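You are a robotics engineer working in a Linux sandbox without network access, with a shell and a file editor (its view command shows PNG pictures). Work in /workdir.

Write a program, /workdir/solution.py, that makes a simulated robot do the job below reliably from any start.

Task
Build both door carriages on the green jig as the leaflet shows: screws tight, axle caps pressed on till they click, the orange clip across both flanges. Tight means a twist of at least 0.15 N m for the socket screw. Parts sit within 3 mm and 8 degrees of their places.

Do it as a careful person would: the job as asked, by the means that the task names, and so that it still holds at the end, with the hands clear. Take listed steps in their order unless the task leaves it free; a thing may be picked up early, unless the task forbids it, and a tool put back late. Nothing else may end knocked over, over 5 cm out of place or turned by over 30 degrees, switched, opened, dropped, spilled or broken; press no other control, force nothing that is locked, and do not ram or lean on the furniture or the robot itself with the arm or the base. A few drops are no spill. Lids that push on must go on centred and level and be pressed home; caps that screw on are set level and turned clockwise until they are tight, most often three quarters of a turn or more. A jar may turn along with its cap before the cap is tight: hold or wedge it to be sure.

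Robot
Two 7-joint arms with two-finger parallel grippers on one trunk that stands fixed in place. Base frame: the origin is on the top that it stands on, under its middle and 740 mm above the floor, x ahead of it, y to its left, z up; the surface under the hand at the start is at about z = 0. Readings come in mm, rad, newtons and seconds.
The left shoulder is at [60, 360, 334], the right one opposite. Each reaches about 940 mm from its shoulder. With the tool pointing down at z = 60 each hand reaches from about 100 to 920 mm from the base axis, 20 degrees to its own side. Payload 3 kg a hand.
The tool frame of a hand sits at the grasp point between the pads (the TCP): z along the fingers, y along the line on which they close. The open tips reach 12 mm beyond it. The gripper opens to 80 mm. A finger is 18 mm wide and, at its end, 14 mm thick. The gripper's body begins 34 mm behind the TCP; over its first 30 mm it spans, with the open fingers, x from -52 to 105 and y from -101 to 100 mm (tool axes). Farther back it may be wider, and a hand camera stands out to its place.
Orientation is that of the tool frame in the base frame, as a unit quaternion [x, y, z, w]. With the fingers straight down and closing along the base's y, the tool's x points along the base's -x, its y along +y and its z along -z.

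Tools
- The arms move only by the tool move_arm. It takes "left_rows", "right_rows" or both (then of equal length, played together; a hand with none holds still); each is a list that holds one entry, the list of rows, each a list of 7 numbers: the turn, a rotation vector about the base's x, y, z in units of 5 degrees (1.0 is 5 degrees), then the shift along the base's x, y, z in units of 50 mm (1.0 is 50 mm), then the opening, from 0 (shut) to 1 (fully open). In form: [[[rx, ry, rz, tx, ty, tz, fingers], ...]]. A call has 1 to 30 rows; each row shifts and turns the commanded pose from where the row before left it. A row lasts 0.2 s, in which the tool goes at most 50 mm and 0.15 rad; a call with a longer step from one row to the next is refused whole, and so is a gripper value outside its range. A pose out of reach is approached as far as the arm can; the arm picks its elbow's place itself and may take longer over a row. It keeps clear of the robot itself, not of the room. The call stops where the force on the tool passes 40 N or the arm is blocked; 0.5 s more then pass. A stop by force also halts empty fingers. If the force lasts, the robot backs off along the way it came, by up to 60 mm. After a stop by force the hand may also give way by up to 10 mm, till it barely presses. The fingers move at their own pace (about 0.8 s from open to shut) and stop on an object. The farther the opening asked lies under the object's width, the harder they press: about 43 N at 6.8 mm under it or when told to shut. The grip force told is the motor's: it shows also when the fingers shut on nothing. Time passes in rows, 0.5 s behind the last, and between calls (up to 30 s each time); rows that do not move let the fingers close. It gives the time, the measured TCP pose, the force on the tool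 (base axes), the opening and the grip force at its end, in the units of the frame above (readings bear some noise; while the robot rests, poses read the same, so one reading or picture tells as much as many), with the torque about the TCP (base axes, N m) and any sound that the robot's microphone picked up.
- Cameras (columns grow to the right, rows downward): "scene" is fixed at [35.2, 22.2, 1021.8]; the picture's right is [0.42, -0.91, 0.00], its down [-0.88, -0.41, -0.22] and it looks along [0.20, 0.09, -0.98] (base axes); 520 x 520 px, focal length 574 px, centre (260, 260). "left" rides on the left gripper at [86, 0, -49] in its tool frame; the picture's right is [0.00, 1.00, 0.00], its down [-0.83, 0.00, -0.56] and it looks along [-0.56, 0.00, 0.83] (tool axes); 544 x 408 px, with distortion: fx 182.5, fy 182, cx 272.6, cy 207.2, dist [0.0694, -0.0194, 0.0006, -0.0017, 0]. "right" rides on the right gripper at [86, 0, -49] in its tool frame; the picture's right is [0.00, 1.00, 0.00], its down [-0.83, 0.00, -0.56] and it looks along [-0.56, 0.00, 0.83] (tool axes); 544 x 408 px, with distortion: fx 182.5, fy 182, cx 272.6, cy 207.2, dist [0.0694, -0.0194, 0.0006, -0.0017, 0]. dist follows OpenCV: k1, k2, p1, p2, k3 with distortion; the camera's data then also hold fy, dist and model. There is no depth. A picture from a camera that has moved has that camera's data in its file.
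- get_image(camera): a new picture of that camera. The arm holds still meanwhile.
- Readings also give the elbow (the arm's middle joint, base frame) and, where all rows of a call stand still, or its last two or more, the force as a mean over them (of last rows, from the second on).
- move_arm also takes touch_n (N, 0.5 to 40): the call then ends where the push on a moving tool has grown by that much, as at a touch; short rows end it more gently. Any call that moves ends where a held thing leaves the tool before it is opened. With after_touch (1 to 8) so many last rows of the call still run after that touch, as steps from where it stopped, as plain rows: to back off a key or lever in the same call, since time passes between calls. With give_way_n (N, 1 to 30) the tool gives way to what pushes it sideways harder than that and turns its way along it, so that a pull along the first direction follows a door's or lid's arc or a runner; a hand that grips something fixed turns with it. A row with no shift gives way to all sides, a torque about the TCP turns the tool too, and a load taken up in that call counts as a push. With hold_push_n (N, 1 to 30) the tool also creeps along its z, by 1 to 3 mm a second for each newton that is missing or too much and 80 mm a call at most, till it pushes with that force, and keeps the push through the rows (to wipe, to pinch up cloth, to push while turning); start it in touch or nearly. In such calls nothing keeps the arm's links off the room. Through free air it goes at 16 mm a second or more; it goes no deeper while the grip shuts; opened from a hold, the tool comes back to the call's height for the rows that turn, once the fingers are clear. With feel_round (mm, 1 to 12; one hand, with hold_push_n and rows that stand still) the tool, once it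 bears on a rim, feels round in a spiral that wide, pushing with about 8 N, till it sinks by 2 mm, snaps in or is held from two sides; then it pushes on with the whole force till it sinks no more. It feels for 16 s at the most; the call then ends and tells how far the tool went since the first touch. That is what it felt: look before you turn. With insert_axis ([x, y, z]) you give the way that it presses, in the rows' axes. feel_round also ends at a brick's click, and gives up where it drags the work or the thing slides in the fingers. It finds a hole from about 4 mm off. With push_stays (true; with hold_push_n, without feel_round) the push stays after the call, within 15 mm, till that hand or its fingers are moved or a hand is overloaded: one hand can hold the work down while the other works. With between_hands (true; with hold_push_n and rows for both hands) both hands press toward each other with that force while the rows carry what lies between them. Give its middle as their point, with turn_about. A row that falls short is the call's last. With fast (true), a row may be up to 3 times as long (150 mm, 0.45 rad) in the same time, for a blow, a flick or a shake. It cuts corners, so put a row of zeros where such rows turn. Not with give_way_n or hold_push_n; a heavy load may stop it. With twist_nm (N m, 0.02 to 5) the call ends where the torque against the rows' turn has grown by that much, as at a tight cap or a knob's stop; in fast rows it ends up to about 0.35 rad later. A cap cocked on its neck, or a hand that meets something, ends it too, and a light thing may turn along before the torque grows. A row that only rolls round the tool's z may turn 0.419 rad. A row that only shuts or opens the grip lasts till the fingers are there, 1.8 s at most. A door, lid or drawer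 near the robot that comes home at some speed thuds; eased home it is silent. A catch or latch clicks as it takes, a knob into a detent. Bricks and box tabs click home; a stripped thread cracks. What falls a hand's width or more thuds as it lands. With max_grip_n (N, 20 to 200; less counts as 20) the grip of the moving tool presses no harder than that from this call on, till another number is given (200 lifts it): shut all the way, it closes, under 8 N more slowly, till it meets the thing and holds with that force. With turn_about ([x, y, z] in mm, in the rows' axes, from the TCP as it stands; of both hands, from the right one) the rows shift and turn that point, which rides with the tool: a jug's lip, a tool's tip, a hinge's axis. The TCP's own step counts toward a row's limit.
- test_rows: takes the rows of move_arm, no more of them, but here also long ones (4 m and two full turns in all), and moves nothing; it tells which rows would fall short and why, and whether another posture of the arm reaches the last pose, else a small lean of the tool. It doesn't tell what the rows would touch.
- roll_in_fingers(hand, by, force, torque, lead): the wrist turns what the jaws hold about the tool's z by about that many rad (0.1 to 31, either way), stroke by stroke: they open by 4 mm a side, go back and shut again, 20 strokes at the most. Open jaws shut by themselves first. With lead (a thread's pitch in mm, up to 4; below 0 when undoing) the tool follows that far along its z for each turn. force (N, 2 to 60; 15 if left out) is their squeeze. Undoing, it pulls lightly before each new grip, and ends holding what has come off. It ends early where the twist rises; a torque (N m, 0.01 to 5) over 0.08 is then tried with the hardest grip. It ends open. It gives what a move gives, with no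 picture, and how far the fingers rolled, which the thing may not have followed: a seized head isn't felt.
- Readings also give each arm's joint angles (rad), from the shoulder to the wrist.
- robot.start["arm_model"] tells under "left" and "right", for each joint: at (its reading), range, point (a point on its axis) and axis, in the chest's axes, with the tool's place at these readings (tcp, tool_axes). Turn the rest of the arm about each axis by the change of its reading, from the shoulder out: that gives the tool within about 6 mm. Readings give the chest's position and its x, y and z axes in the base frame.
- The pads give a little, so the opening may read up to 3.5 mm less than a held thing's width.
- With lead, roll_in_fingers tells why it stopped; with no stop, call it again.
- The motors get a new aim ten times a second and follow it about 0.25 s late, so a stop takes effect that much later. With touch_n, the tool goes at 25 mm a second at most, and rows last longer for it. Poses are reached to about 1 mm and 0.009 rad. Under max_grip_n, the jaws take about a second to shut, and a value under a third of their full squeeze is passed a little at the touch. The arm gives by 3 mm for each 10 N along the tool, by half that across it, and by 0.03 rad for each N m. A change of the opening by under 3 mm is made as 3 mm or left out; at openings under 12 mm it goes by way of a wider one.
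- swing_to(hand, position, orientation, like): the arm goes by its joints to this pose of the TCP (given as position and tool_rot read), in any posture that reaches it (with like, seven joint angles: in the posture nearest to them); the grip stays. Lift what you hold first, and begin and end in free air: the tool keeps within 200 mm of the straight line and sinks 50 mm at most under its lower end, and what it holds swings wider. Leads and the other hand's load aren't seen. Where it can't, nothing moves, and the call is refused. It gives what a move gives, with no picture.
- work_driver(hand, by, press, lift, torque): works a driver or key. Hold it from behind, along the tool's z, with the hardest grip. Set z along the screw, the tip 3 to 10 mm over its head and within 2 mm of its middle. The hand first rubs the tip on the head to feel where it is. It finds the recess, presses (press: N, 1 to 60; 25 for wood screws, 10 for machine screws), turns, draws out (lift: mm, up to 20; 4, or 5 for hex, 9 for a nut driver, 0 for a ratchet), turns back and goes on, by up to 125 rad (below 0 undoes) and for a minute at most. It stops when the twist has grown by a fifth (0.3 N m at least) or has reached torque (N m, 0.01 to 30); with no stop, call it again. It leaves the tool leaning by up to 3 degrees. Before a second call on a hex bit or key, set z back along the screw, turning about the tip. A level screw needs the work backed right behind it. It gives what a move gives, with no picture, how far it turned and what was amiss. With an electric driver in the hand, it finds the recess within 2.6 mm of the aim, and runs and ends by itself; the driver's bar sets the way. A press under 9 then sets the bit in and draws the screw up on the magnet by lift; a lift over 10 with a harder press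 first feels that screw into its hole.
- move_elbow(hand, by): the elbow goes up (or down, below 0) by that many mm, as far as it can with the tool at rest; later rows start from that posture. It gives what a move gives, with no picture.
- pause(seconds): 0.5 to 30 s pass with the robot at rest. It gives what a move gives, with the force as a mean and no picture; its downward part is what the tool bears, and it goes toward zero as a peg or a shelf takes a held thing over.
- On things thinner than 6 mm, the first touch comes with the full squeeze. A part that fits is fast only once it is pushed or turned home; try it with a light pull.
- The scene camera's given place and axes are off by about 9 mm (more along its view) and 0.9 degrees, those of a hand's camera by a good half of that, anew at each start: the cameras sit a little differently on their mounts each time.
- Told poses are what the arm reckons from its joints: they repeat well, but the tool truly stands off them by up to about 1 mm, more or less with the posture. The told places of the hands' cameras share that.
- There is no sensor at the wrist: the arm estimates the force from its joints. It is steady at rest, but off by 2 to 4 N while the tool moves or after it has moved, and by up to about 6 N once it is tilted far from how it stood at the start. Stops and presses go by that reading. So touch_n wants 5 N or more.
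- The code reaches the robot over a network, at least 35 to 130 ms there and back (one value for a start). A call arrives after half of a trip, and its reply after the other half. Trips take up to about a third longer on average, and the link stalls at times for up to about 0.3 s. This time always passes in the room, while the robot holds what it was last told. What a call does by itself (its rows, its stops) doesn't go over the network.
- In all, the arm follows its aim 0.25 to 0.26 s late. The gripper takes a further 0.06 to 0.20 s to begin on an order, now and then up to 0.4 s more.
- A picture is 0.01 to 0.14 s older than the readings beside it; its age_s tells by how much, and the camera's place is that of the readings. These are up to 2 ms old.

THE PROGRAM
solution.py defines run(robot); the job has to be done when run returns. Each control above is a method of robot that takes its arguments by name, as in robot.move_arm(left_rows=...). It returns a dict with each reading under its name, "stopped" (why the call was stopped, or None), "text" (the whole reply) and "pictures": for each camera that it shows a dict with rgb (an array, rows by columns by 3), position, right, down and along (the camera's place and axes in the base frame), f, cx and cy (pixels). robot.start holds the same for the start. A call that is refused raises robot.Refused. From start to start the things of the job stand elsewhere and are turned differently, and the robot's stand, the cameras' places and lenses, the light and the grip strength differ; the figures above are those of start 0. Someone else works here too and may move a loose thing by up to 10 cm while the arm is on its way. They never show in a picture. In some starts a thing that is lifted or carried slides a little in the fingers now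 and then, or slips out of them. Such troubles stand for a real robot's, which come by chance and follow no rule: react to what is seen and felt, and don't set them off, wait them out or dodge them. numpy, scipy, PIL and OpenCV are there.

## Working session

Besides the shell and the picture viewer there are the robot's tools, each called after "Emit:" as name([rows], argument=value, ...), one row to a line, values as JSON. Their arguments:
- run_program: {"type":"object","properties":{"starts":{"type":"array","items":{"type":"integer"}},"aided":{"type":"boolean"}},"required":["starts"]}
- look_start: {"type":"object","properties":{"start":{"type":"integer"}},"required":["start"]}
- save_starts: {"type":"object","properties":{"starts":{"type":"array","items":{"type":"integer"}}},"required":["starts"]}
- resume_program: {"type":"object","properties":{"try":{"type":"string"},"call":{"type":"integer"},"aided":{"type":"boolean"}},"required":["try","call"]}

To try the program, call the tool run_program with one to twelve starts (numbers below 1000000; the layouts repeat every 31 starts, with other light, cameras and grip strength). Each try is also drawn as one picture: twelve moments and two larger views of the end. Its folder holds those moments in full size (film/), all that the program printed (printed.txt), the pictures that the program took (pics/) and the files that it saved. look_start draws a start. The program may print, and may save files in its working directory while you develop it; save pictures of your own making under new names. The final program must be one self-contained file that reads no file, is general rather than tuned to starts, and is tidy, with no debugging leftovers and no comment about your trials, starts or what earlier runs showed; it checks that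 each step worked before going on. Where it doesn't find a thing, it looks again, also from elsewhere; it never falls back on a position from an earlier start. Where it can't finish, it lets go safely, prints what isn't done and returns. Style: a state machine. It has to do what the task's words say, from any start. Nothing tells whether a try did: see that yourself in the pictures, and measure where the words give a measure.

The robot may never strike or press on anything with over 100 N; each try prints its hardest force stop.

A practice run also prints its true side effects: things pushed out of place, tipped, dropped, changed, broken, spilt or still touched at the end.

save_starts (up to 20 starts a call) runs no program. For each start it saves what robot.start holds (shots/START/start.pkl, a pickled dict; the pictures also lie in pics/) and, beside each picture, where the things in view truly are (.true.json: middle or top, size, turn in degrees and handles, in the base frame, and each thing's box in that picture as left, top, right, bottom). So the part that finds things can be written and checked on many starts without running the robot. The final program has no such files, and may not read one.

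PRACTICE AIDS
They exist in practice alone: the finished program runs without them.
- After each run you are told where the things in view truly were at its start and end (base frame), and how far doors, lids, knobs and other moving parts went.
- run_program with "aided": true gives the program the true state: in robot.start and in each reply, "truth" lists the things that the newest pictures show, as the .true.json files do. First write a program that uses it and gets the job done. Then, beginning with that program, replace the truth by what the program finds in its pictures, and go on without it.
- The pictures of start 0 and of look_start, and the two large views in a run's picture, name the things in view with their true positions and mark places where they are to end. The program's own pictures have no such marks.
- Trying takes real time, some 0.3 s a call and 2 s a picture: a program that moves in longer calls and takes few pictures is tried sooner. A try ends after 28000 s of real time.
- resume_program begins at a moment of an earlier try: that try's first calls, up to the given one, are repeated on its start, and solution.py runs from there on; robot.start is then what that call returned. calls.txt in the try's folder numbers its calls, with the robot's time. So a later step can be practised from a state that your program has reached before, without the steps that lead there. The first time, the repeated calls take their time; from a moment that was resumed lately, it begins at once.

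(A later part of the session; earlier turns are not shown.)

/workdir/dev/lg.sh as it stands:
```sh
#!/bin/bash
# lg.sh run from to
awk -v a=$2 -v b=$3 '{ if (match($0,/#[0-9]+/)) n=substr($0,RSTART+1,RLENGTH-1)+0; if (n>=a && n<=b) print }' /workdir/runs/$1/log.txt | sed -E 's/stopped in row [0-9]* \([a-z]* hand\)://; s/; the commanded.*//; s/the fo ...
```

Emit:
run_program(starts=[106,107,137,138,168,169,199,200,124,128,129,135], aided=true)

```text
start 106: the program ran to its end; ended at 1045 s after 759 calls; force stops 1, the hardest at 40 N; side effects: none; picture: runs/051_start106/film.png
truly, at the start (base frame, mm): roller bracket middle [157.0, 93.0, 13.0], turned 168.0 degrees; anti-jump block middle [453.0, -268.0, 11.0], turned 84.0 degrees; door wheel middle [190.0, 277.0, 6.0], turned -109.0 degrees; door wheel middle [335.0, 308.0, 6.0], turned -171.0 degrees; roller bracket middle [459.0, 8.0, 13.0], turned 16.0 degrees; anti-jump block middle [446.0, -175.0, 11.0], turned 172.0 degrees; door wheel middle [242.0, 351.0, 6.0], turned -169.0 degrees; door wheel middle [323.0, 374.0, 6.0], turned -158.0 degrees; pair clip middle [201.0, -121.0, 9.0], turned 115.0 degrees; socket screw middle [194.0, -250.0, 5.0], turned -57.0 degrees; axle cap middle [308.0, -490.0, 6.0], turned -19.0 degrees; socket screw middle [225.0, -294.0, 6.0], turned 34.0 degrees; axle cap middle [400.0, -66.0, 6.0], turned 96.0 degrees; axle cap middle [344.0, -433.0, 6.0], turned 150.0 degrees; hex key middle [347.0, -357.0, 54.0], turned -95.0 degrees; leaflet middle [645.0, 34.0, 133.0], turned -91.0 degrees
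truly, at the end (base frame, mm): roller bracket middle [316.0, 55.0, 31.0], turned -90.0 degrees; anti-jump block middle [324.0, -95.0, 33.0], turned -90.0 degrees; door wheel middle [332.0, -132.0, 30.0], turned -64.0 degrees; door wheel middle [331.0, 92.0, 30.0], turned 145.0 degrees; roller bracket middle [317.0, -95.0, 31.0], turned -90.0 degrees; anti-jump block middle [323.0, 55.0, 33.0], turned -89.0 degrees; door wheel middle [332.0, -58.0, 30.0], turned -166.0 degrees; door wheel middle [331.0, 18.0, 30.0], turned 127.0 degrees; pair clip middle [285.0, -20.0, 42.0], turned 90.0 degrees; socket screw middle [310.0, -95.0, 31.0], turned -40.0 degrees; axle cap middle [332.0, 18.0, 43.0], turned -84.0 degrees; axle cap middle [332.0, -58.0, 43.0], turned 86.0 degrees; socket screw middle [310.0, 55.0, 31.0], turned -43.0 degrees; axle cap middle [332.0, 92.0, 43.0], turned 21.0 degrees; axle cap middle [332.0, -132.0, 43.0], turned 121.0 degrees; hex key middle [347.0, -357.0, 54.0], turned -95.0 degrees
Both carriages are built.
clock 1045 real 1523 cpu 67 calls 759 stage 5 search 0 inspect 1 shove 0 approach 25
#60 PICK bracket: the fingers met something on their way to the cap

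start 107: the program ran to its end; ended at 1198 s after 840 calls; force stops 0; side effects: none; picture: runs/051_start107/film.png
truly, at the start (base frame, mm): roller bracket middle [458.0, 136.0, 13.0], turned 109.0 degrees; anti-jump block middle [609.0, -176.0, 11.0], turned 134.0 degrees; door wheel middle [430.0, 315.0, 6.0], turned -57.0 degrees; door wheel middle [283.0, 399.0, 6.0], turned -134.0 degrees; roller bracket middle [207.0, 485.0, 13.0], turned -14.0 degrees; anti-jump block middle [350.0, -154.0, 11.0], turned -74.0 degrees; door wheel middle [424.0, 429.0, 6.0], turned 40.0 degrees; door wheel middle [119.0, 255.0, 6.0], turned 6.0 degrees; pair clip middle [217.0, -70.0, 9.0], turned 68.0 degrees; socket screw middle [223.0, -297.0, 5.0], turned -126.0 degrees; axle cap middle [343.0, -208.0, 6.0], turned 8.0 degrees; axle cap middle [150.0, -271.0, 6.0], turned 84.0 degrees; socket screw middle [317.0, 115.0, 24.0], turned 84.0 degrees; axle cap middle [504.0, -27.0, 6.0], turned -90.0 degrees; axle cap middle [67.0, -138.0, 6.0], turned -92.0 degrees; leaflet middle [640.0, 111.0, 133.0], turned -91.0 degrees
truly, at the end (base frame, mm): roller bracket middle [317.0, 5.0, 31.0], turned -90.0 degrees; anti-jump block middle [324.0, 4.0, 33.0], turned -91.0 degrees; door wheel middle [332.0, 118.0, 30.0], turned -57.0 degrees; door wheel middle [332.0, -32.0, 30.0], turned -115.0 degrees; roller bracket middle [317.0, 155.0, 31.0], turned -90.0 degrees; anti-jump block middle [323.0, 155.0, 33.0], turned -90.0 degrees; door wheel middle [332.0, 42.0, 30.0], turned -67.0 degrees; door wheel middle [332.0, 192.0, 30.0], turned 4.0 degrees; pair clip middle [286.0, 80.0, 42.0], turned 90.0 degrees; socket screw middle [310.0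, 5.0, 31.0], turned -8.0 degrees; axle cap middle [332.0, 192.0, 43.0], turned 176.0 degrees; axle cap middle [332.0, 42.0, 43.0], turned 88.0 degrees; socket screw middle [310.0, 155.0, 31.0], turned -6.0 degrees; axle cap middle [332.0, 118.0, 43.0], turned -1.0 degrees; axle cap middle [332.0, -32.0, 43.0], turned -137.0 degrees; hex key middle [362.0, -365.0, 54.0], turned -108.0 degrees
Both carriages are built.
clock 1198 real 1704 cpu 79 calls 839 stage 9 search 1 inspect 1 shove 0 approach 31
#67 APPROACH bracket: the cap is not where it was
#102 APPROACH bracket: the left arm cannot get at the wheel
#264 CARRY screw: the right arm fell short
#552 CARRY wheel: swing_to was refused: it found no way there; nothing moved

start 137: the program ran to its end; ended at 1168 s after 820 calls; force stops 0; side effects: none; picture: runs/051_start137/film.png
truly, at the start (base frame, mm): roller bracket middle [157.0, 93.0, 13.0], turned 168.0 degrees; anti-jump block middle [453.0, -268.0, 11.0], turned 84.0 degrees; door wheel middle [190.0, 277.0, 6.0], turned -109.0 degrees; door wheel middle [335.0, 308.0, 6.0], turned -171.0 degrees; roller bracket middle [459.0, 8.0, 13.0], turned 16.0 degrees; anti-jump block middle [446.0, -175.0, 11.0], turned 172.0 degrees; door wheel middle [242.0, 351.0, 6.0], turned -169.0 degrees; door wheel middle [323.0, 374.0, 6.0], turned -158.0 degrees; pair clip middle [201.0, -121.0, 9.0], turned 115.0 degrees; socket screw middle [194.0, -250.0, 5.0], turned -57.0 degrees; axle cap middle [134.0, -436.0, 6.0], turned -58.0 degrees; axle cap middle [308.0, -490.0, 6.0], turned -19.0 degrees; socket screw middle [225.0, -294.0, 6.0], turned 34.0 degrees; axle cap middle [400.0, -66.0, 6.0], turned 96.0 degrees; axle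 cap middle [344.0, -433.0, 6.0], turned 150.0 degrees; hex key middle [347.0, -357.0, 54.0], turned -95.0 degrees
truly, at the end (base frame, mm): roller bracket middle [316.0, -96.0, 31.0], turned -91.0 degrees; anti-jump block middle [324.0, -95.0, 33.0], turned -90.0 degrees; door wheel middle [332.0, -133.0, 30.0], turned -35.0 degrees; door wheel middle [332.0, 91.0, 30.0], turned 84.0 degrees; roller bracket middle [317.0, 54.0, 31.0], turned -90.0 degrees; anti-jump block middle [324.0, 54.0, 33.0], turned -91.0 degrees; door wheel middle [333.0, -59.0, 30.0], turned 177.0 degrees; door wheel middle [332.0, 17.0, 30.0], turned 142.0 degrees; pair clip middle [285.0, -20.0, 42.0], turned 91.0 degrees; socket screw middle [310.0, -96.0, 31.0], turned -29.0 degrees; axle cap middle [332.0, 17.0, 43.0], turned -86.0 degrees; axle cap middle [332.0, -59.0, 43.0], turned 71.0 degrees; axle cap middle [332.0, 91.0, 43.0], turned 20.0 degrees; axle cap middle [332.0, -133.0, 43.0], turned 116.0 degrees; hex key middle [347.0, -357.0, 54.0], turned -95.0 degrees; screw holder middle [351.0, -308.0, 16.0], turned -95.0 degrees
Both carriages are built.
clock 1168 real 1692 cpu 71 calls 820 stage 8 search 1 inspect 3 shove 0 approach 28
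#98 APPROACH bracket: the bracket is not where it was
#375 APPROACH screw: the screw is not where it was
#415 APPROACH screw: stopped in row 27 (right hand): the arm was blocked (arm near the robo
#448 STAGE screw: the left hand could not draw back

start 138: the program ran to its end; ended at 1008 s after 774 calls; force stops 1, the hardest at 40 N; side effects: none; picture: runs/051_start138/film.png
truly, at the start (base frame, mm): roller bracket middle [458.0, 136.0, 13.0], turned 109.0 degrees; anti-jump block middle [609.0, -176.0, 11.0], turned 134.0 degrees; door wheel middle [430.0, 315.0, 6.0], turned -57.0 degrees; door wheel middle [283.0, 399.0, 6.0], turned -134.0 degrees; roller bracket middle [207.0, 485.0, 13.0], turned -14.0 degrees; anti-jump block middle [350.0, -154.0, 11.0], turned -74.0 degrees; door wheel middle [424.0, 429.0, 6.0], turned 40.0 degrees; pair clip middle [217.0, -70.0, 9.0], turned 68.0 degrees; socket screw middle [223.0, -297.0, 5.0], turned -126.0 degrees; axle cap middle [343.0, -208.0, 6.0], turned 8.0 degrees; socket screw middle [317.0, 115.0, 24.0], turned 84.0 degrees; axle cap middle [504.0, -27.0, 6.0], turned -90.0 degrees; leaflet middle [640.0, 111.0, 133.0], turned -91.0 degrees; screw holder middle [377.0, -318.0, 16.0], turned -108.0 degrees; hex key middle [362.0, -365.0, 54.0], turned -108.0 degrees
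truly, at the end (base frame, mm): roller bracket middle [316.0, 5.0, 31.0], turned -90.0 degrees; anti-jump block middle [324.0, 5.0, 33.0], turned -90.0 degrees; door wheel middle [332.0, 117.0, 30.0], turned -58.0 degrees; door wheel middle [332.0, -31.0, 30.0], turned 136.0 degrees; roller bracket middle [316.0, 155.0, 31.0], turned -90.0 degrees; anti-jump block middle [324.0, 154.0, 33.0], turned -91.0 degrees; door wheel middle [331.0, 43.0, 30.0], turned -65.0 degrees; door wheel middle [332.0, 192.0, 30.0], turned -39.0 degrees; pair clip middle [285.0, 80.0, 42.0], turned 90.0 degrees; socket screw middle [310.0, 5.0, 31.0], turned -7.0 degrees; axle cap middle [332.0, 43.0, 43.0], turned 23.0 degrees; axle cap middle [332.0, 191.0, 43.0], turned 54.0 degrees; socket screw middle [310.0, 155.0, 31.0], turned -37.0 degrees; axle cap middle [332.0, 117.0, 43.0], turned 179.0 degrees; axle cap middle [332.0, -31.0, 43.0], turned -136.0 degrees; hex key middle [362.0, -365.0, 54.0], turned -108.0 degrees
Both carriages are built.
clock 1008 real 1479 cpu 66 calls 774 stage 9 search 0 inspect 1 shove 0 approach 26

start 168: the program ran to its end; ended at 1006 s after 752 calls; force stops 0; side effects: none; picture: runs/051_start168/film.png
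truly, at the start (base frame, mm): roller bracket middle [157.0, 93.0, 13.0], turned 168.0 degrees; anti-jump block middle [453.0, -268.0, 11.0], turned 84.0 degrees; door wheel middle [190.0, 277.0, 6.0], turned -109.0 degrees; door wheel middle [335.0, 308.0, 6.0], turned -171.0 degrees; roller bracket middle [459.0, 8.0, 13.0], turned 16.0 degrees; anti-jump block middle [446.0, -175.0, 11.0], turned 172.0 degrees; door wheel middle [242.0, 351.0, 6.0], turned -169.0 degrees; door wheel middle [323.0, 374.0, 6.0], turned -158.0 degrees; pair clip middle [201.0, -121.0, 9.0], turned 115.0 degrees; socket screw middle [194.0, -250.0, 5.0], turned -57.0 degrees; axle cap middle [134.0, -436.0, 6.0], turned -58.0 degrees; axle cap middle [308.0, -490.0, 6.0], turned -19.0 degrees; socket screw middle [225.0, -294.0, 6.0], turned 34.0 degrees; axle cap middle [400.0, -66.0, 6.0], turned 96.0 degrees; leaflet middle [645.0, 34.0, 133.0], turned -91.0 degrees; hex key middle [347.0, -357.0, 54.0], turned -95.0 degrees
truly, at the end (base frame, mm): roller bracket middle [317.0, 55.0, 31.0], turned -90.0 degrees; anti-jump block middle [324.0, -95.0, 33.0], turned -90.0 degrees; door wheel middle [331.0, -132.0, 30.0], turned -36.0 degrees; door wheel middle [332.0, 92.0, 30.0], turned 100.0 degrees; roller bracket middle [316.0, -95.0, 31.0], turned -90.0 degrees; anti-jump block middle [324.0, 55.0, 33.0], turned -90.0 degrees; door wheel middle [332.0, -58.0, 30.0], turned 177.0 degrees; door wheel middle [332.0, 18.0, 30.0], turned 141.0 degrees; pair clip middle [285.0, -19.0, 42.0], turned 90.0 degrees; socket screw middle [310.0, -95.0, 31.0], turned -34.0 degrees; axle cap middle [332.0, 18.0, 43.0], turned -179.0 degrees; socket screw middle [310.0, 55.0, 31.0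], turned -37.0 degrees; axle cap middle [332.0, 92.0, 43.0], turned 20.0 degrees; hex key middle [347.0, -357.0, 54.0], turned -95.0 degrees; screw holder middle [352.0, -307.0, 16.0], turned -95.0 degrees
Both carriages are built.
clock 1006 real 1462 cpu 58 calls 752 stage 7 search 0 inspect 0 shove 0 approach 24

start 169: the program ran to its end; ended at 1055 s after 792 calls; force stops 0; side effects: none; picture: runs/051_start169/film.png
truly, at the start (base frame, mm): roller bracket middle [458.0, 136.0, 13.0], turned 109.0 degrees; anti-jump block middle [609.0, -177.0, 11.0], turned 134.0 degrees; door wheel middle [430.0, 315.0, 6.0], turned -57.0 degrees; door wheel middle [283.0, 399.0, 6.0], turned -134.0 degrees; roller bracket middle [207.0, 485.0, 13.0], turned -14.0 degrees; anti-jump block middle [350.0, -154.0, 11.0], turned -74.0 degrees; door wheel middle [424.0, 429.0, 6.0], turned 40.0 degrees; door wheel middle [119.0, 255.0, 6.0], turned 6.0 degrees; pair clip middle [217.0, -70.0, 9.0], turned 68.0 degrees; socket screw middle [223.0, -297.0, 5.0], turned -126.0 degrees; axle cap middle [343.0, -208.0, 6.0], turned 8.0 degrees; axle cap middle [150.0, -271.0, 6.0], turned 84.0 degrees; socket screw middle [317.0, 115.0, 24.0], turned 84.0 degrees; axle cap middle [504.0, -27.0, 6.0], turned -90.0 degrees; axle cap middle [67.0, -139.0, 6.0], turned -92.0 degrees; leaflet middle [641.0, 111.0, 133.0], turned -91.0 degrees
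truly, at the end (base frame, mm): roller bracket middle [316.0, 5.0, 31.0], turned -90.0 degrees; anti-jump block middle [323.0, 5.0, 33.0], turned -89.0 degrees; door wheel middle [332.0, 117.0, 30.0], turned -58.0 degrees; door wheel middle [332.0, -32.0, 30.0], turned -119.0 degrees; roller bracket middle [317.0, 154.0, 31.0], turned -91.0 degrees; anti-jump block middle [324.0, 154.0, 33.0], turned -91.0 degrees; door wheel middle [332.0, 42.0, 30.0], turned -65.0 degrees; door wheel middle [332.0, 191.0, 30.0], turned -40.0 degrees; pair clip middle [284.0, 80.0, 42.0], turned 90.0 degrees; socket screw middle [310.0, 5.0, 31.0], turned -1.0 degrees; axle cap middle [332.0, 191.0, 43.0], turned -9.0 degrees; axle cap middle [332.0, 42.0, 43.0], turned 38.0 degrees; socket screw middle [310.0, 154.0, 31.0], turned -35.0 degrees; axle cap middle [332.0, 117.0, 43.0], turned -1.0 degrees; axle cap middle [332.0, -32.0, 43.0], turned -121.0 degrees; hex key middle [362.0, -365.0, 54.0], turned -108.0 degrees
Both carriages are built.
clock 1055 real 1532 cpu 65 calls 789 stage 9 search 0 inspect 0 shove 0 approach 28
#613 APPROACH wheel: swing_to was refused: it found no way there; nothing moved
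#618 APPROACH wheel: swing_to was refused: it found no way there; nothing moved
#621 APPROACH wheel: swing_to was refused: it found no way there; nothing moved

start 199: the program ran to its end; ended at 1061 s after 745 calls; force stops 1, the hardest at 40 N; side effects: none; picture: runs/051_start199/film.png
truly, at the start (base frame, mm): roller bracket middle [157.0, 93.0, 13.0], turned 168.0 degrees; anti-jump block middle [453.0, -268.0, 11.0], turned 84.0 degrees; door wheel middle [190.0, 277.0, 6.0], turned -109.0 degrees; door wheel middle [335.0, 308.0, 6.0], turned -171.0 degrees; roller bracket middle [459.0, 8.0, 13.0], turned 16.0 degrees; anti-jump block middle [446.0, -175.0, 11.0], turned 172.0 degrees; door wheel middle [242.0, 351.0, 6.0], turned -169.0 degrees; door wheel middle [323.0, 374.0, 6.0], turned -158.0 degrees; pair clip middle [201.0, -121.0, 9.0], turned 115.0 degrees; socket screw middle [194.0, -250.0, 5.0], turned -57.0 degrees; axle cap middle [308.0, -490.0, 6.0], turned -19.0 degrees; socket screw middle [225.0, -294.0, 6.0], turned 34.0 degrees; axle cap middle [400.0, -66.0, 6.0], turned 96.0 degrees; axle cap middle [344.0, -433.0, 6.0], turned 150.0 degrees; leaflet middle [645.0, 34.0, 133.0], turned -91.0 degrees; hex key middle [347.0, -357.0, 54.0], turned -95.0 degrees
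truly, at the end (base frame, mm): roller bracket middle [316.0, -95.0, 31.0], turned -90.0 degrees; anti-jump block middle [323.0, -95.0, 33.0], turned -90.0 degrees; door wheel middle [332.0, -133.0, 30.0], turned -51.0 degrees; door wheel middle [332.0, 92.0, 30.0], turned -80.0 degrees; roller bracket middle [316.0, 55.0, 31.0], turned -90.0 degrees; anti-jump block middle [324.0, 55.0, 33.0], turned -90.0 degrees; door wheel middle [332.0, -59.0, 30.0], turned -153.0 degrees; door wheel middle [332.0, 18.0, 30.0], turned -98.0 degrees; pair clip middle [285.0, -20.0, 42.0], turned 89.0 degrees; socket screw middle [310.0, -95.0, 31.0], turned -37.0 degrees; axle cap middle [332.0, -132.0, 43.0], turned -57.0 degrees; axle cap middle [332.0, 18.0, 43.0], turned 86.0 degrees; socket screw middle [310.0, 55.0, 31.0], turned -35.0 degrees; axle cap middle [332.0, 92.0, 43.0], turned 21.0 degrees; axle cap middle [332.0, -58.0, 43.0], turned 120.0 degrees; hex key middle [347.0, -357.0, 54.0], turned -95.0 degrees
Both carriages are built.
clock 1061 real 1529 cpu 57 calls 745 stage 6 search 0 inspect 1 shove 0 approach 23

start 200: the program ran to its end; ended at 1093 s after 864 calls; force stops 2, the hardest at 40 N; side effects: none; picture: runs/051_start200/film.png
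truly, at the start (base frame, mm): roller bracket middle [458.0, 136.0, 13.0], turned 109.0 degrees; anti-jump block middle [609.0, -176.0, 11.0], turned 134.0 degrees; door wheel middle [430.0, 315.0, 6.0], turned -57.0 degrees; door wheel middle [283.0, 399.0, 6.0], turned -134.0 degrees; roller bracket middle [207.0, 485.0, 13.0], turned -14.0 degrees; anti-jump block middle [350.0, -154.0, 11.0], turned -74.0 degrees; door wheel middle [424.0, 429.0, 6.0], turned 40.0 degrees; door wheel middle [119.0, 255.0, 6.0], turned 6.0 degrees; pair clip middle [217.0, -70.0, 9.0], turned 68.0 degrees; socket screw middle [223.0, -297.0, 5.0], turned -126.0 degrees; axle cap middle [343.0, -208.0, 6.0], turned 8.0 degrees; axle cap middle [150.0, -271.0, 6.0], turned 84.0 degrees; socket screw middle [317.0, 115.0, 24.0], turned 84.0 degrees; axle cap middle [504.0, -27.0, 6.0], turned -90.0 degrees; axle cap middle [67.0, -138.0, 6.0], turned -92.0 degrees; leaflet middle [640.0, 111.0, 133.0], turned -91.0 degrees
truly, at the end (base frame, mm): roller bracket middle [317.0, 5.0, 31.0], turned -90.0 degrees; anti-jump block middle [324.0, 5.0, 33.0], turned -90.0 degrees; door wheel middle [332.0, 117.0, 30.0], turned -58.0 degrees; door wheel middle [332.0, -32.0, 30.0], turned 163.0 degrees; roller bracket middle [316.0, 155.0, 31.0], turned -90.0 degrees; anti-jump block middle [323.0, 155.0, 33.0], turned -90.0 degrees; door wheel middle [332.0, 42.0, 30.0], turned -64.0 degrees; door wheel middle [332.0, 192.0, 30.0], turned -119.0 degrees; pair clip middle [285.0, 80.0, 42.0], turned 90.0 degrees; socket screw middle [310.0, 5.0, 31.0], turned 4.0 degrees; axle cap middle [332.0, 42.0, 43.0], turned 21.0 degrees; axle cap middle [332.0, 192.0, 43.0], turned 68.0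 degrees; socket screw middle [310.0, 155.0, 31.0], turned -27.0 degrees; axle cap middle [332.0, 118.0, 43.0], turned 179.0 degrees; axle cap middle [332.0, -32.0, 43.0], turned -106.0 degrees; hex key middle [362.0, -365.0, 54.0], turned -108.0 degrees
Both carriages are built.
clock 1093 real 1629 cpu 77 calls 864 stage 13 search 0 inspect 1 shove 0 approach 33
#99 APPROACH bracket: the wheel is not where it was

start 124: the program ran to its end; ended at 1245 s after 840 calls; force stops 0; side effects: none; picture: runs/051_start124/film.png
truly, at the start (base frame, mm): roller bracket middle [404.0, 149.0, 13.0], turned 7.0 degrees; anti-jump block middle [440.0, 8.0, 11.0], turned -119.0 degrees; door wheel middle [114.0, 156.0, 6.0], turned 113.0 degrees; roller bracket middle [483.0, 411.0, 13.0], turned -24.0 degrees; anti-jump block middle [259.0, -195.0, 11.0], turned 147.0 degrees; door wheel middle [323.0, 513.0, 6.0], turned -16.0 degrees; door wheel middle [185.0, 267.0, 6.0], turned 18.0 degrees; pair clip middle [112.0, -17.0, 9.0], turned 62.0 degrees; socket screw middle [398.0, -57.0, 5.0], turned -107.0 degrees; axle cap middle [18.0, -170.0, 6.0], turned -62.0 degrees; axle cap middle [89.0, -105.0, 6.0], turned 14.0 degrees; socket screw middle [336.0, -25.0, 5.0], turned -139.0 degrees; axle cap middle [351.0, -168.0, 6.0], turned 144.0 degrees; axle cap middle [356.0, -90.0, 6.0], turned -47.0 degrees; leaflet middle [601.0, 89.0, 133.0], turned -90.0 degrees; leaflet middle [881.0, 80.0, 133.0], turned 90.0 degrees
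truly, at the end (base frame, mm): roller bracket middle [267.0, 155.0, 31.0], turned -90.0 degrees; anti-jump block middle [273.0, 155.0, 33.0], turned -89.0 degrees; door wheel middle [282.0, 42.0, 30.0], turned 35.0 degrees; door wheel middle [282.0, -32.0, 30.0], turned 77.0 degrees; roller bracket middle [267.0, 5.0, 31.0], turned -90.0 degrees; anti-jump block middle [273.0, 5.0, 33.0], turned -90.0 degrees; door wheel middle [282.0, 118.0, 30.0], turned -146.0 degrees; door wheel middle [282.0, 192.0, 30.0], turned -148.0 degrees; pair clip middle [236.0, 81.0, 42.0], turned -90.0 degrees; socket screw middle [260.0, 155.0, 31.0], turned -17.0 degrees; axle cap middle [282.0, -32.0, 43.0], turned 165.0 degrees; axle cap middle [282.0, 42.0, 43.0], turned -62.0 degrees; socket screw middle [260.0, 5.0, 31.0], turned -33.0 degrees; axle cap middle [282.0, 118.0, 43.0], turned 174.0 degrees; axle cap middle [282.0, 192.0, 43.0], turned -31.0 degrees; screw holder middle [290.0, -337.0, 16.0], turned -109.0 degrees
Both carriages are built.
clock 1245 real 1739 cpu 75 calls 840 stage 7 search 3 inspect 4 shove 0 approach 29
#94 APPROACH bracket: the left arm cannot get at the wheel
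#236 CARRY screw: the part left the fingers
#541 CARRY wheel: the part left the fingers
#589 CARRY wheel: the part left the fingers

start 128: the program ran to its end; ended at 980 s after 695 calls; force stops 1, the hardest at 40 N; side effects: none; picture: runs/051_start128/film.png
truly, at the start (base frame, mm): roller bracket middle [435.0, 501.0, 13.0], turned -108.0 degrees; anti-jump block middle [369.0, -321.0, 11.0], turned 136.0 degrees; door wheel middle [313.0, 556.0, 6.0], turned -153.0 degrees; door wheel middle [143.0, 260.0, 6.0], turned 4.0 degrees; roller bracket middle [321.0, 376.0, 13.0], turned -108.0 degrees; anti-jump block middle [449.0, 99.0, 11.0], turned -10.0 degrees; door wheel middle [414.0, 225.0, 6.0], turned -171.0 degrees; door wheel middle [498.0, 328.0, 6.0], turned -114.0 degrees; pair clip middle [390.0, -213.0, 9.0], turned 120.0 degrees; socket screw middle [211.0, -270.0, 5.0], turned -112.0 degrees; axle cap middle [500.0, 48.0, 6.0], turned -179.0 degrees; axle cap middle [171.0, -159.0, 6.0], turned 67.0 degrees; socket screw middle [272.0, -393.0, 5.0], turned -45.0 degrees; axle cap middle [284.0, -314.0, 6.0], turned 73.0 degrees; axle cap middle [180.0, -7.0, 6.0], turned 16.0 degrees; leaflet middle [643.0, 86.0, 133.0], turned -92.0 degrees
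truly, at the end (base frame, mm): roller bracket middle [317.0, 155.0, 31.0], turned -90.0 degrees; anti-jump block middle [324.0, 5.0, 33.0], turned -90.0 degrees; door wheel middle [332.0, 118.0, 30.0], turned 73.0 degrees; door wheel middle [332.0, -33.0, 30.0], turned -11.0 degrees; roller bracket middle [317.0, 5.0, 31.0], turned -90.0 degrees; anti-jump block middle [323.0, 156.0, 33.0], turned -90.0 degrees; door wheel middle [332.0, 193.0, 30.0], turned 82.0 degrees; door wheel middle [332.0, 42.0, 30.0], turned -160.0 degrees; pair clip middle [285.0, 79.0, 42.0], turned 90.0 degrees; socket screw middle [310.0, 5.0, 31.0], turned -28.0 degrees; axle cap middle [332.0, 118.0, 43.0], turned -104.0 degrees; axle cap middle [332.0, 42.0, 43.0], turned -149.0 degrees; socket screw middle [310.0, 155.0, 31.0], turned 158.0 degrees; axle cap middle [332.0, -32.0, 43.0], turned 73.0 degrees; axle cap middle [332.0, 192.0, 43.0], turned -6.0 degrees
Both carriages are built.
clock 980 real 1425 cpu 46 calls 695 stage 3 search 1 inspect 2 shove 0 approach 22
#171 CARRY screw: the part left the fingers
#611 APPROACH cap: the cap is not where it was

start 129: the program ran to its end; ended at 1043 s after 739 calls; force stops 1, the hardest at 40 N; side effects: none; picture: runs/051_start129/film.png
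truly, at the start (base frame, mm): roller bracket middle [488.0, 327.0, 13.0], turned -96.0 degrees; anti-jump block middle [479.0, -226.0, 11.0], turned 127.0 degrees; door wheel middle [179.0, 177.0, 6.0], turned 69.0 degrees; door wheel middle [516.0, 437.0, 6.0], turned -33.0 degrees; roller bracket middle [241.0, 344.0, 13.0], turned 43.0 degrees; anti-jump block middle [151.0, -155.0, 11.0], turned -94.0 degrees; door wheel middle [313.0, 237.0, 6.0], turned 135.0 degrees; door wheel middle [439.0, 162.0, 6.0], turned -28.0 degrees; pair clip middle [453.0, 10.0, 9.0], turned -17.0 degrees; socket screw middle [178.0, -108.0, 5.0], turned -71.0 degrees; axle cap middle [272.0, -229.0, 6.0], turned -74.0 degrees; axle cap middle [123.0, -228.0, 6.0], turned 164.0 degrees; socket screw middle [238.0, -301.0, 6.0], turned 146.0 degrees; axle cap middle [151.0, -35.0, 6.0], turned 149.0 degrees; axle cap middle [185.0, -375.0, 6.0], turned -7.0 degrees; leaflet middle [623.0, 29.0, 133.0], turned -93.0 degrees
truly, at the end (base frame, mm): roller bracket middle [316.0, 105.0, 31.0], turned -90.0 degrees; anti-jump block middle [323.0, -45.0, 33.0], turned -90.0 degrees; door wheel middle [331.0, -82.0, 30.0], turned 84.0 degrees; door wheel middle [332.0, 68.0, 30.0], turned -81.0 degrees; roller bracket middle [316.0, -45.0, 31.0], turned -90.0 degrees; anti-jump block middle [324.0, 105.0, 33.0], turned -89.0 degrees; door wheel middle [332.0, -8.0, 30.0], turned 107.0 degrees; door wheel middle [332.0, 142.0, 30.0], turned 17.0 degrees; pair clip middle [285.0, 30.0, 42.0], turned -91.0 degrees; socket screw middle [310.0, 105.0, 31.0], turned -43.0 degrees; axle cap middle [332.0, -82.0, 43.0], turned -145.0 degrees; axle cap middle [332.0, -8.0, 43.0], turned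 149.0 degrees; socket screw middle [310.0, -45.0, 31.0], turned -12.0 degrees; axle cap middle [332.0, 68.0, 43.0], turned 76.0 degrees; axle cap middle [332.0, 142.0, 43.0], turned 99.0 degrees; hex key middle [385.0, -361.0, 54.0], turned -98.0 degrees
Both carriages are built.
clock 1043 real 1519 cpu 55 calls 739 stage 6 search 0 inspect 1 shove 0 approach 25
#611 APPROACH cap: the cap is not where it was

start 135: the program ran to its end; ended at 1133 s after 808 calls; force stops 0; side effects: none; picture: runs/051_start135/film.png
truly, at the start (base frame, mm): roller bracket middle [173.0, 68.0, 13.0], turned -106.0 degrees; anti-jump block middle [444.0, -165.0, 11.0], turned 7.0 degrees; door wheel middle [196.0, 418.0, 6.0], turned 163.0 degrees; door wheel middle [511.0, 335.0, 6.0], turned -10.0 degrees; roller bracket middle [424.0, 190.0, 13.0], turned -149.0 degrees; anti-jump block middle [216.0, -486.0, 11.0], turned 63.0 degrees; door wheel middle [413.0, -69.0, 6.0], turned 4.0 degrees; door wheel middle [182.0, 200.0, 6.0], turned 168.0 degrees; pair clip middle [419.0, -271.0, 9.0], turned -179.0 degrees; socket screw middle [405.0, -378.0, 5.0], turned -23.0 degrees; axle cap middle [255.0, -317.0, 6.0], turned 162.0 degrees; socket screw middle [371.0, -330.0, 5.0], turned -72.0 degrees; axle cap middle [228.0, -201.0, 6.0], turned -46.0 degrees; axle cap middle [310.0, -323.0, 6.0], turned 61.0 degrees; leaflet middle [617.0, -74.0, 133.0], turned -88.0 degrees; hex key middle [483.0, -488.0, 54.0], turned -74.0 degrees
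truly, at the end (base frame, mm): roller bracket middle [317.0, -195.0, 31.0], turned -90.0 degrees; anti-jump block middle [323.0, -46.0, 33.0], turned -91.0 degrees; door wheel middle [333.0, -232.0, 30.0], turned 44.0 degrees; door wheel middle [331.0, -83.0, 30.0], turned -71.0 degrees; roller bracket middle [316.0, -45.0, 31.0], turned -90.0 degrees; anti-jump block middle [324.0, -195.0, 33.0], turned -89.0 degrees; door wheel middle [332.0, -9.0, 30.0], turned -116.0 degrees; door wheel middle [332.0, -158.0, 30.0], turned 168.0 degrees; pair clip middle [285.0, -120.0, 42.0], turned 90.0 degrees; socket screw middle [310.0, -195.0, 31.0], turned -35.0 degrees; axle cap middle [332.0, -83.0, 43.0], turned -139.0 degrees; axle cap middle [332.0, -232.0, 43.0], turned -121.0 degrees; socket screw middle [310.0, -45.0, 31.0], turned -34.0 degrees; axle cap middle [332.0, -9.0, 43.0], turned -119.0 degrees; axle cap middle [332.0, -158.0, 43.0], turned -149.0 degrees; hex key middle [483.0, -488.0, 54.0], turned -74.0 degrees
Both carriages are built.
clock 1133 real 1692 cpu 83 calls 808 stage 6 search 0 inspect 2 shove 0 approach 27
#60 APPROACH bracket: the screw is not where it was
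#245 APPROACH screw: the screw is not where it was
#397 APPROACH screw: the screw is not where it was
```

```bash
cd /workdir; cp -r src tmp/src_v7; for s in 106 138 199 200 128 129; do echo "--- $s"; grep -n -B3 "passed its limit" runs/051_start$s/log.txt | sed -E 's/ +/ /g' | cut -c1-190; done; echo; dev/lg.sh 051_start106 50 75
```

```text
--- 106
397- #278 414.2 move_ l n=1 at [309.7, 54.6, 51.8] F[1.1, -0.9, -0.8] op 19.0 T[-0.13, 0.19, -0.04] g0.0 
398- #279 415.6 move_ l n=4 at [309.9, 54.7, 51.6] F[3.1, 0.8, -2.3] op 19.0 T[-0.16, 0.33, 0.03] g0.0 
399- #280 416.4 move_ l n=1 at [310.0, 53.9, 52.7] F[3.0, 0.9, -1.8] op 19.0 T[-0.2, 0.39, 0.0] g0.1 
400: #281 417.9 move_ l n=1 at [309.8, 54.3, 53.1] F[2.5, 0.0, -1.6] op 10.4 T[-0.13, 0.33, -0.16] g44.3 ['stopped in row 1 (left hand): the force on the tool passed its limit at 40 N (the r
--- 138
450- #311 413.9 move_ l n=1 at [310.3, 154.5, 52.7] F[3.3, 1.3, 0.8] op 18.6 T[-0.11, 0.38, 0.03] g0.1 
451- #312 415.2 move_ l n=4 at [310.4, 155.9, 52.5] F[2.2, 0.5, 3.3] op 18.6 T[0.0, 0.39, -0.09] g0.0 
452- #313 416.0 move_ l n=1 at [310.9, 154.6, 52.6] F[3.7, 0.6, 1.9] op 18.6 T[-0.01, 0.53, -0.05] g0.1 
453: #314 417.1 move_ l n=1 at [310.7, 154.9, 53.0] F[2.3, 0.2, 2.9] op 10.6 T[0.07, 0.31, 0.08] g36.4 ['stopped in row 1 (left hand): the force on the tool passed its limit at 40 N (the rea
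--- 199
398- #279 460.1 move_ l n=4 {'twist_nm': 1.0} at [310.8, 54.3, 52.1] F[-0.1, -0.5, -1.5] op 11.9 T[0.19, -0.15, 0.06] g31.1 
399- #280 461.5 move_ l n=1 at [310.8, 54.2, 52.1] F[-0.9, 0.3, -0.9] op 18.7 T[0.01, -0.13, 0.06] g0.1 
400- #281 462.9 move_ l n=4 at [311.3, 53.5, 52.9] F[-0.7, -1.1, -0.7] op 18.7 T[0.0, -0.1, 0.36] g0.2 
401: #282 463.8 move_ l n=1 at [310.5, 54.8, 52.9] F[-2.6, -1.1, -0.9] op 10.4 T[0.32, -0.37, 0.06] g31.1 ['stopped in row 1 (left hand): the force on the tool passed its limit at 40 N (the 
--- 200
1062- #738 932.0 move_ l n=2 at [332.1, 191.5, 61.4] F[-1.3, 0.3, -0.7] op 14.6 
1063- #739 933.7 move_ l n=6 {'touch_n': 7.0} at [332.4, 191.0, 56.8] F[-2.0, -0.1, 0.5] op 14.6 ["stopped in row 6 (left hand): the force on the tool changed by as much as was asked; the co
1064- #740 936.2 move_ l n=3 {'hold_push_n': 25, 'feel_round': 4} at [331.4, 191.6, 48.3] F[-1.4, -0.4, -2.5] op 14.7 ['the left tool went since the first touch: [-0.9, 0.6, -8.2]', 'heard: 
1065: #741 936.9 move_ l n=1 at [331.8, 191.3, 47.9] F[-1.0, -1.7, -0.8] op 24.8 ['stopped in row 1 (left hand): the force on the tool passed its limit at 40 N (the readings are from after t
1066: #742 937.6 move_ l n=5 at [331.9, 191.4, 47.9] F[-1.1, 0.2, -0.8] op 19.8 ['stopped in row 1 (left hand): the force on the tool passed its limit at 40 N (the readings are from after th
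--- 128
920- #642 911.8 move_ l n=2 at [332.3, 41.8, 62.2] F[0.4, -0.5, -0.8] op 15.1 
921- #643 913.7 move_ l n=6 {'touch_n': 7.0} at [332.4, 41.6, 52.0] F[-0.1, -0.5, -0.4] op 15.1 
922- #644 916.4 move_ l n=3 {'hold_push_n': 25, 'feel_round': 4} at [332.3, 42.1, 48.3] F[-0.5, -1.4, -1.6] op 15.1 ['the left tool went since the first touch: [-0.2, 0.6, -2.9]', 'heard: sn
923: #645 917.4 move_ l n=1 at [332.3, 42.1, 48.3] F[-1.6, -0.9, -0.4] op 22.1 ['stopped in row 1 (left hand): the force on the tool passed its limit at 40 N (the readings are from after the
--- 129
374- #258 389.4 move_ l n=4 {'twist_nm': 1.0} at [310.6, 105.2, 52.3] F[-4.7, -1.4, -0.1] op 11.4 T[0.25, -0.22, 0.16] g41.2 
375- #259 390.8 move_ l n=1 at [310.6, 105.2, 52.3] F[-1.2, -0.1, -0.6] op 19.4 T[0.16, -0.22, 0.18] g0.0 
376- #260 392.2 move_ l n=4 at [311.3, 105.5, 52.4] F[0.9, -0.1, -0.4] op 19.4 T[0.02, -0.04, -0.07] g0.0 
377: #261 393.2 move_ l n=1 at [311.2, 105.6, 52.7] F[-1.4, 0.6, 0.8] op 10.5 T[-0.04, -0.08, -0.12] g41.6 ['stopped in row 1 (left hand): the force on the tool passed its limit at 40 N (the

 #50 look l [19]
 loose [('cap',[133.7,-436.4,5.1],2.3),('cap',[344.4,-432.2,5.1],1.7),('cap',[308.7,-489.3,5.1],1.9),('screw',[226.4,-293.5,5.4],2.1),('block',[451.9,-266.5,11],5.6),('block',[445.2,-173.5,11],1.2),('
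== CHOOSE None #50
 #51 test every row is in reach
 grip cap [133.7,-436.4,5.1] right direct=False yaw -75 tilt 56 shove False astray False at [18.2,1.5,19] w 16 op 60.0 cost 26.9 cpu 4.8
== APPROACH left bracket #51
 #52 96.8 l n=19  at [373.1,565.6,261.1] F[0.6,-0.6,0.4] op 80.1  
 #53 98.8 swing l n=0  at [351.1,587.6,262.8] F[0.9,-0.1,-0.8] op 80.1  
 #54 100.4 l n=5  at [245.5,653.7,270.6] F[1.6,-0.2,-1.5] op 80.1  
 #55 test every row is in reach
 #56 103.1 r n=10  at [156.6,-450.5,49.8] F[0.6,0.8,-0.5] op 60.1  
 #57 test every row is in reach
 #58 look r [20]
 refit cap ['ON_TOP'] moved [0,0,0] turn [0,0,0] sup 0.78 out 0.89 fill 1.00 -> [133,-435.7,5.1] 0.1 TRUE d=[1,-0.3,0.9] yaw=-58.0 tilt=0
== PICK left bracket #58
 #59 104.5 r n=2  at [154.2,-445,39.9] F[0.1,-0.2,1.9] op 60.1  
 #60 105.5 r n=6 {'touch_n': 9} at [154,-442.8,36.9] F[-0.4,-0.9,0.9] op 60.1  
 !! TROUBLE the fingers met something on their way to the cap
== RECOVER left bracket #60
 #61 107.1 r n=5  at [160.2,-466,80.6] F[0.4,1.2,-0.2] op 60.1  
== CHOOSE left bracket #61
== INSPECT left bracket #61
 #62 108.7 r n=4  at [169.2,-497.7,32.3] F[0.7,0,0] op 80.1  
 #63 look r [21]
 #64 110.7 r n=6  at [133.2,-505.7,32.5] F[0.9,0.9,-0.2] op 80.1  
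 #65 look r [22]
 #66 116.0 r n=22  at [232.3,-378.5,134] F[-2.1,-1.4,1] op 80.1  
 #67 look r [23]
 locate cap [133,-435.7,4.9] tilt 0 out 0.83 sup 0.72 shown 1.00 TRUE d=[1,-0.3,1.1] yaw=-58.0 tilt=0
== CHOOSE left bracket #67
 #68 test left hand would fall short: row 1,2 (row 1: joint 2,4 at its end (1 is at the shoulder); short by 813.0 mm and 2.426 rad; no clear posture reaches the last pose from here; it does with the t
 #69 test left hand would fall short: row 1,2 (row 1: the arm would meet the robot's body; short by 802.0 mm and 1.379 rad; no clear posture reaches the last pose from here; it does with the tool turn
 #70 test left hand would fall short: row 1,2 (row 1: the arm would meet the robot's body; short by 802.0 mm and 1.379 rad; no clear posture reaches the last pose from here; it does with the tool turn
 #71 test left hand would fall short: row 1,2 (row 1: the arm would meet the robot's body; short by 776.0 mm and 0.471 rad; another posture of the arm reaches the last pose)
 #72 test left hand would fall short: row 1,2 (row 1: joint 4 at its end (1 is at the shoulder); short by 824.0 mm and 2.461 rad; no clear posture reaches the last pose from here; it does with the too
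 #73 test right hand would fall short: row 1,2 (row 1: the arm would meet the robot's body; short by 24.0 mm and 0.244 rad; no clear posture reaches the last pose from here; it does with the tool turn
 #74 test right hand would fall short: row 1,2 (row 1: the arm would meet the robot's body; short by 24.0 mm and 0.244 rad; no clear posture reaches the last pose from here; it does with the tool turn
 #75 test right hand would fall short: row 1,2 (row 1: the arm would meet the robot's body; short by 24.0 mm and 0.244 rad; no clear posture reaches the last pose from here; it does with the tool turn
```

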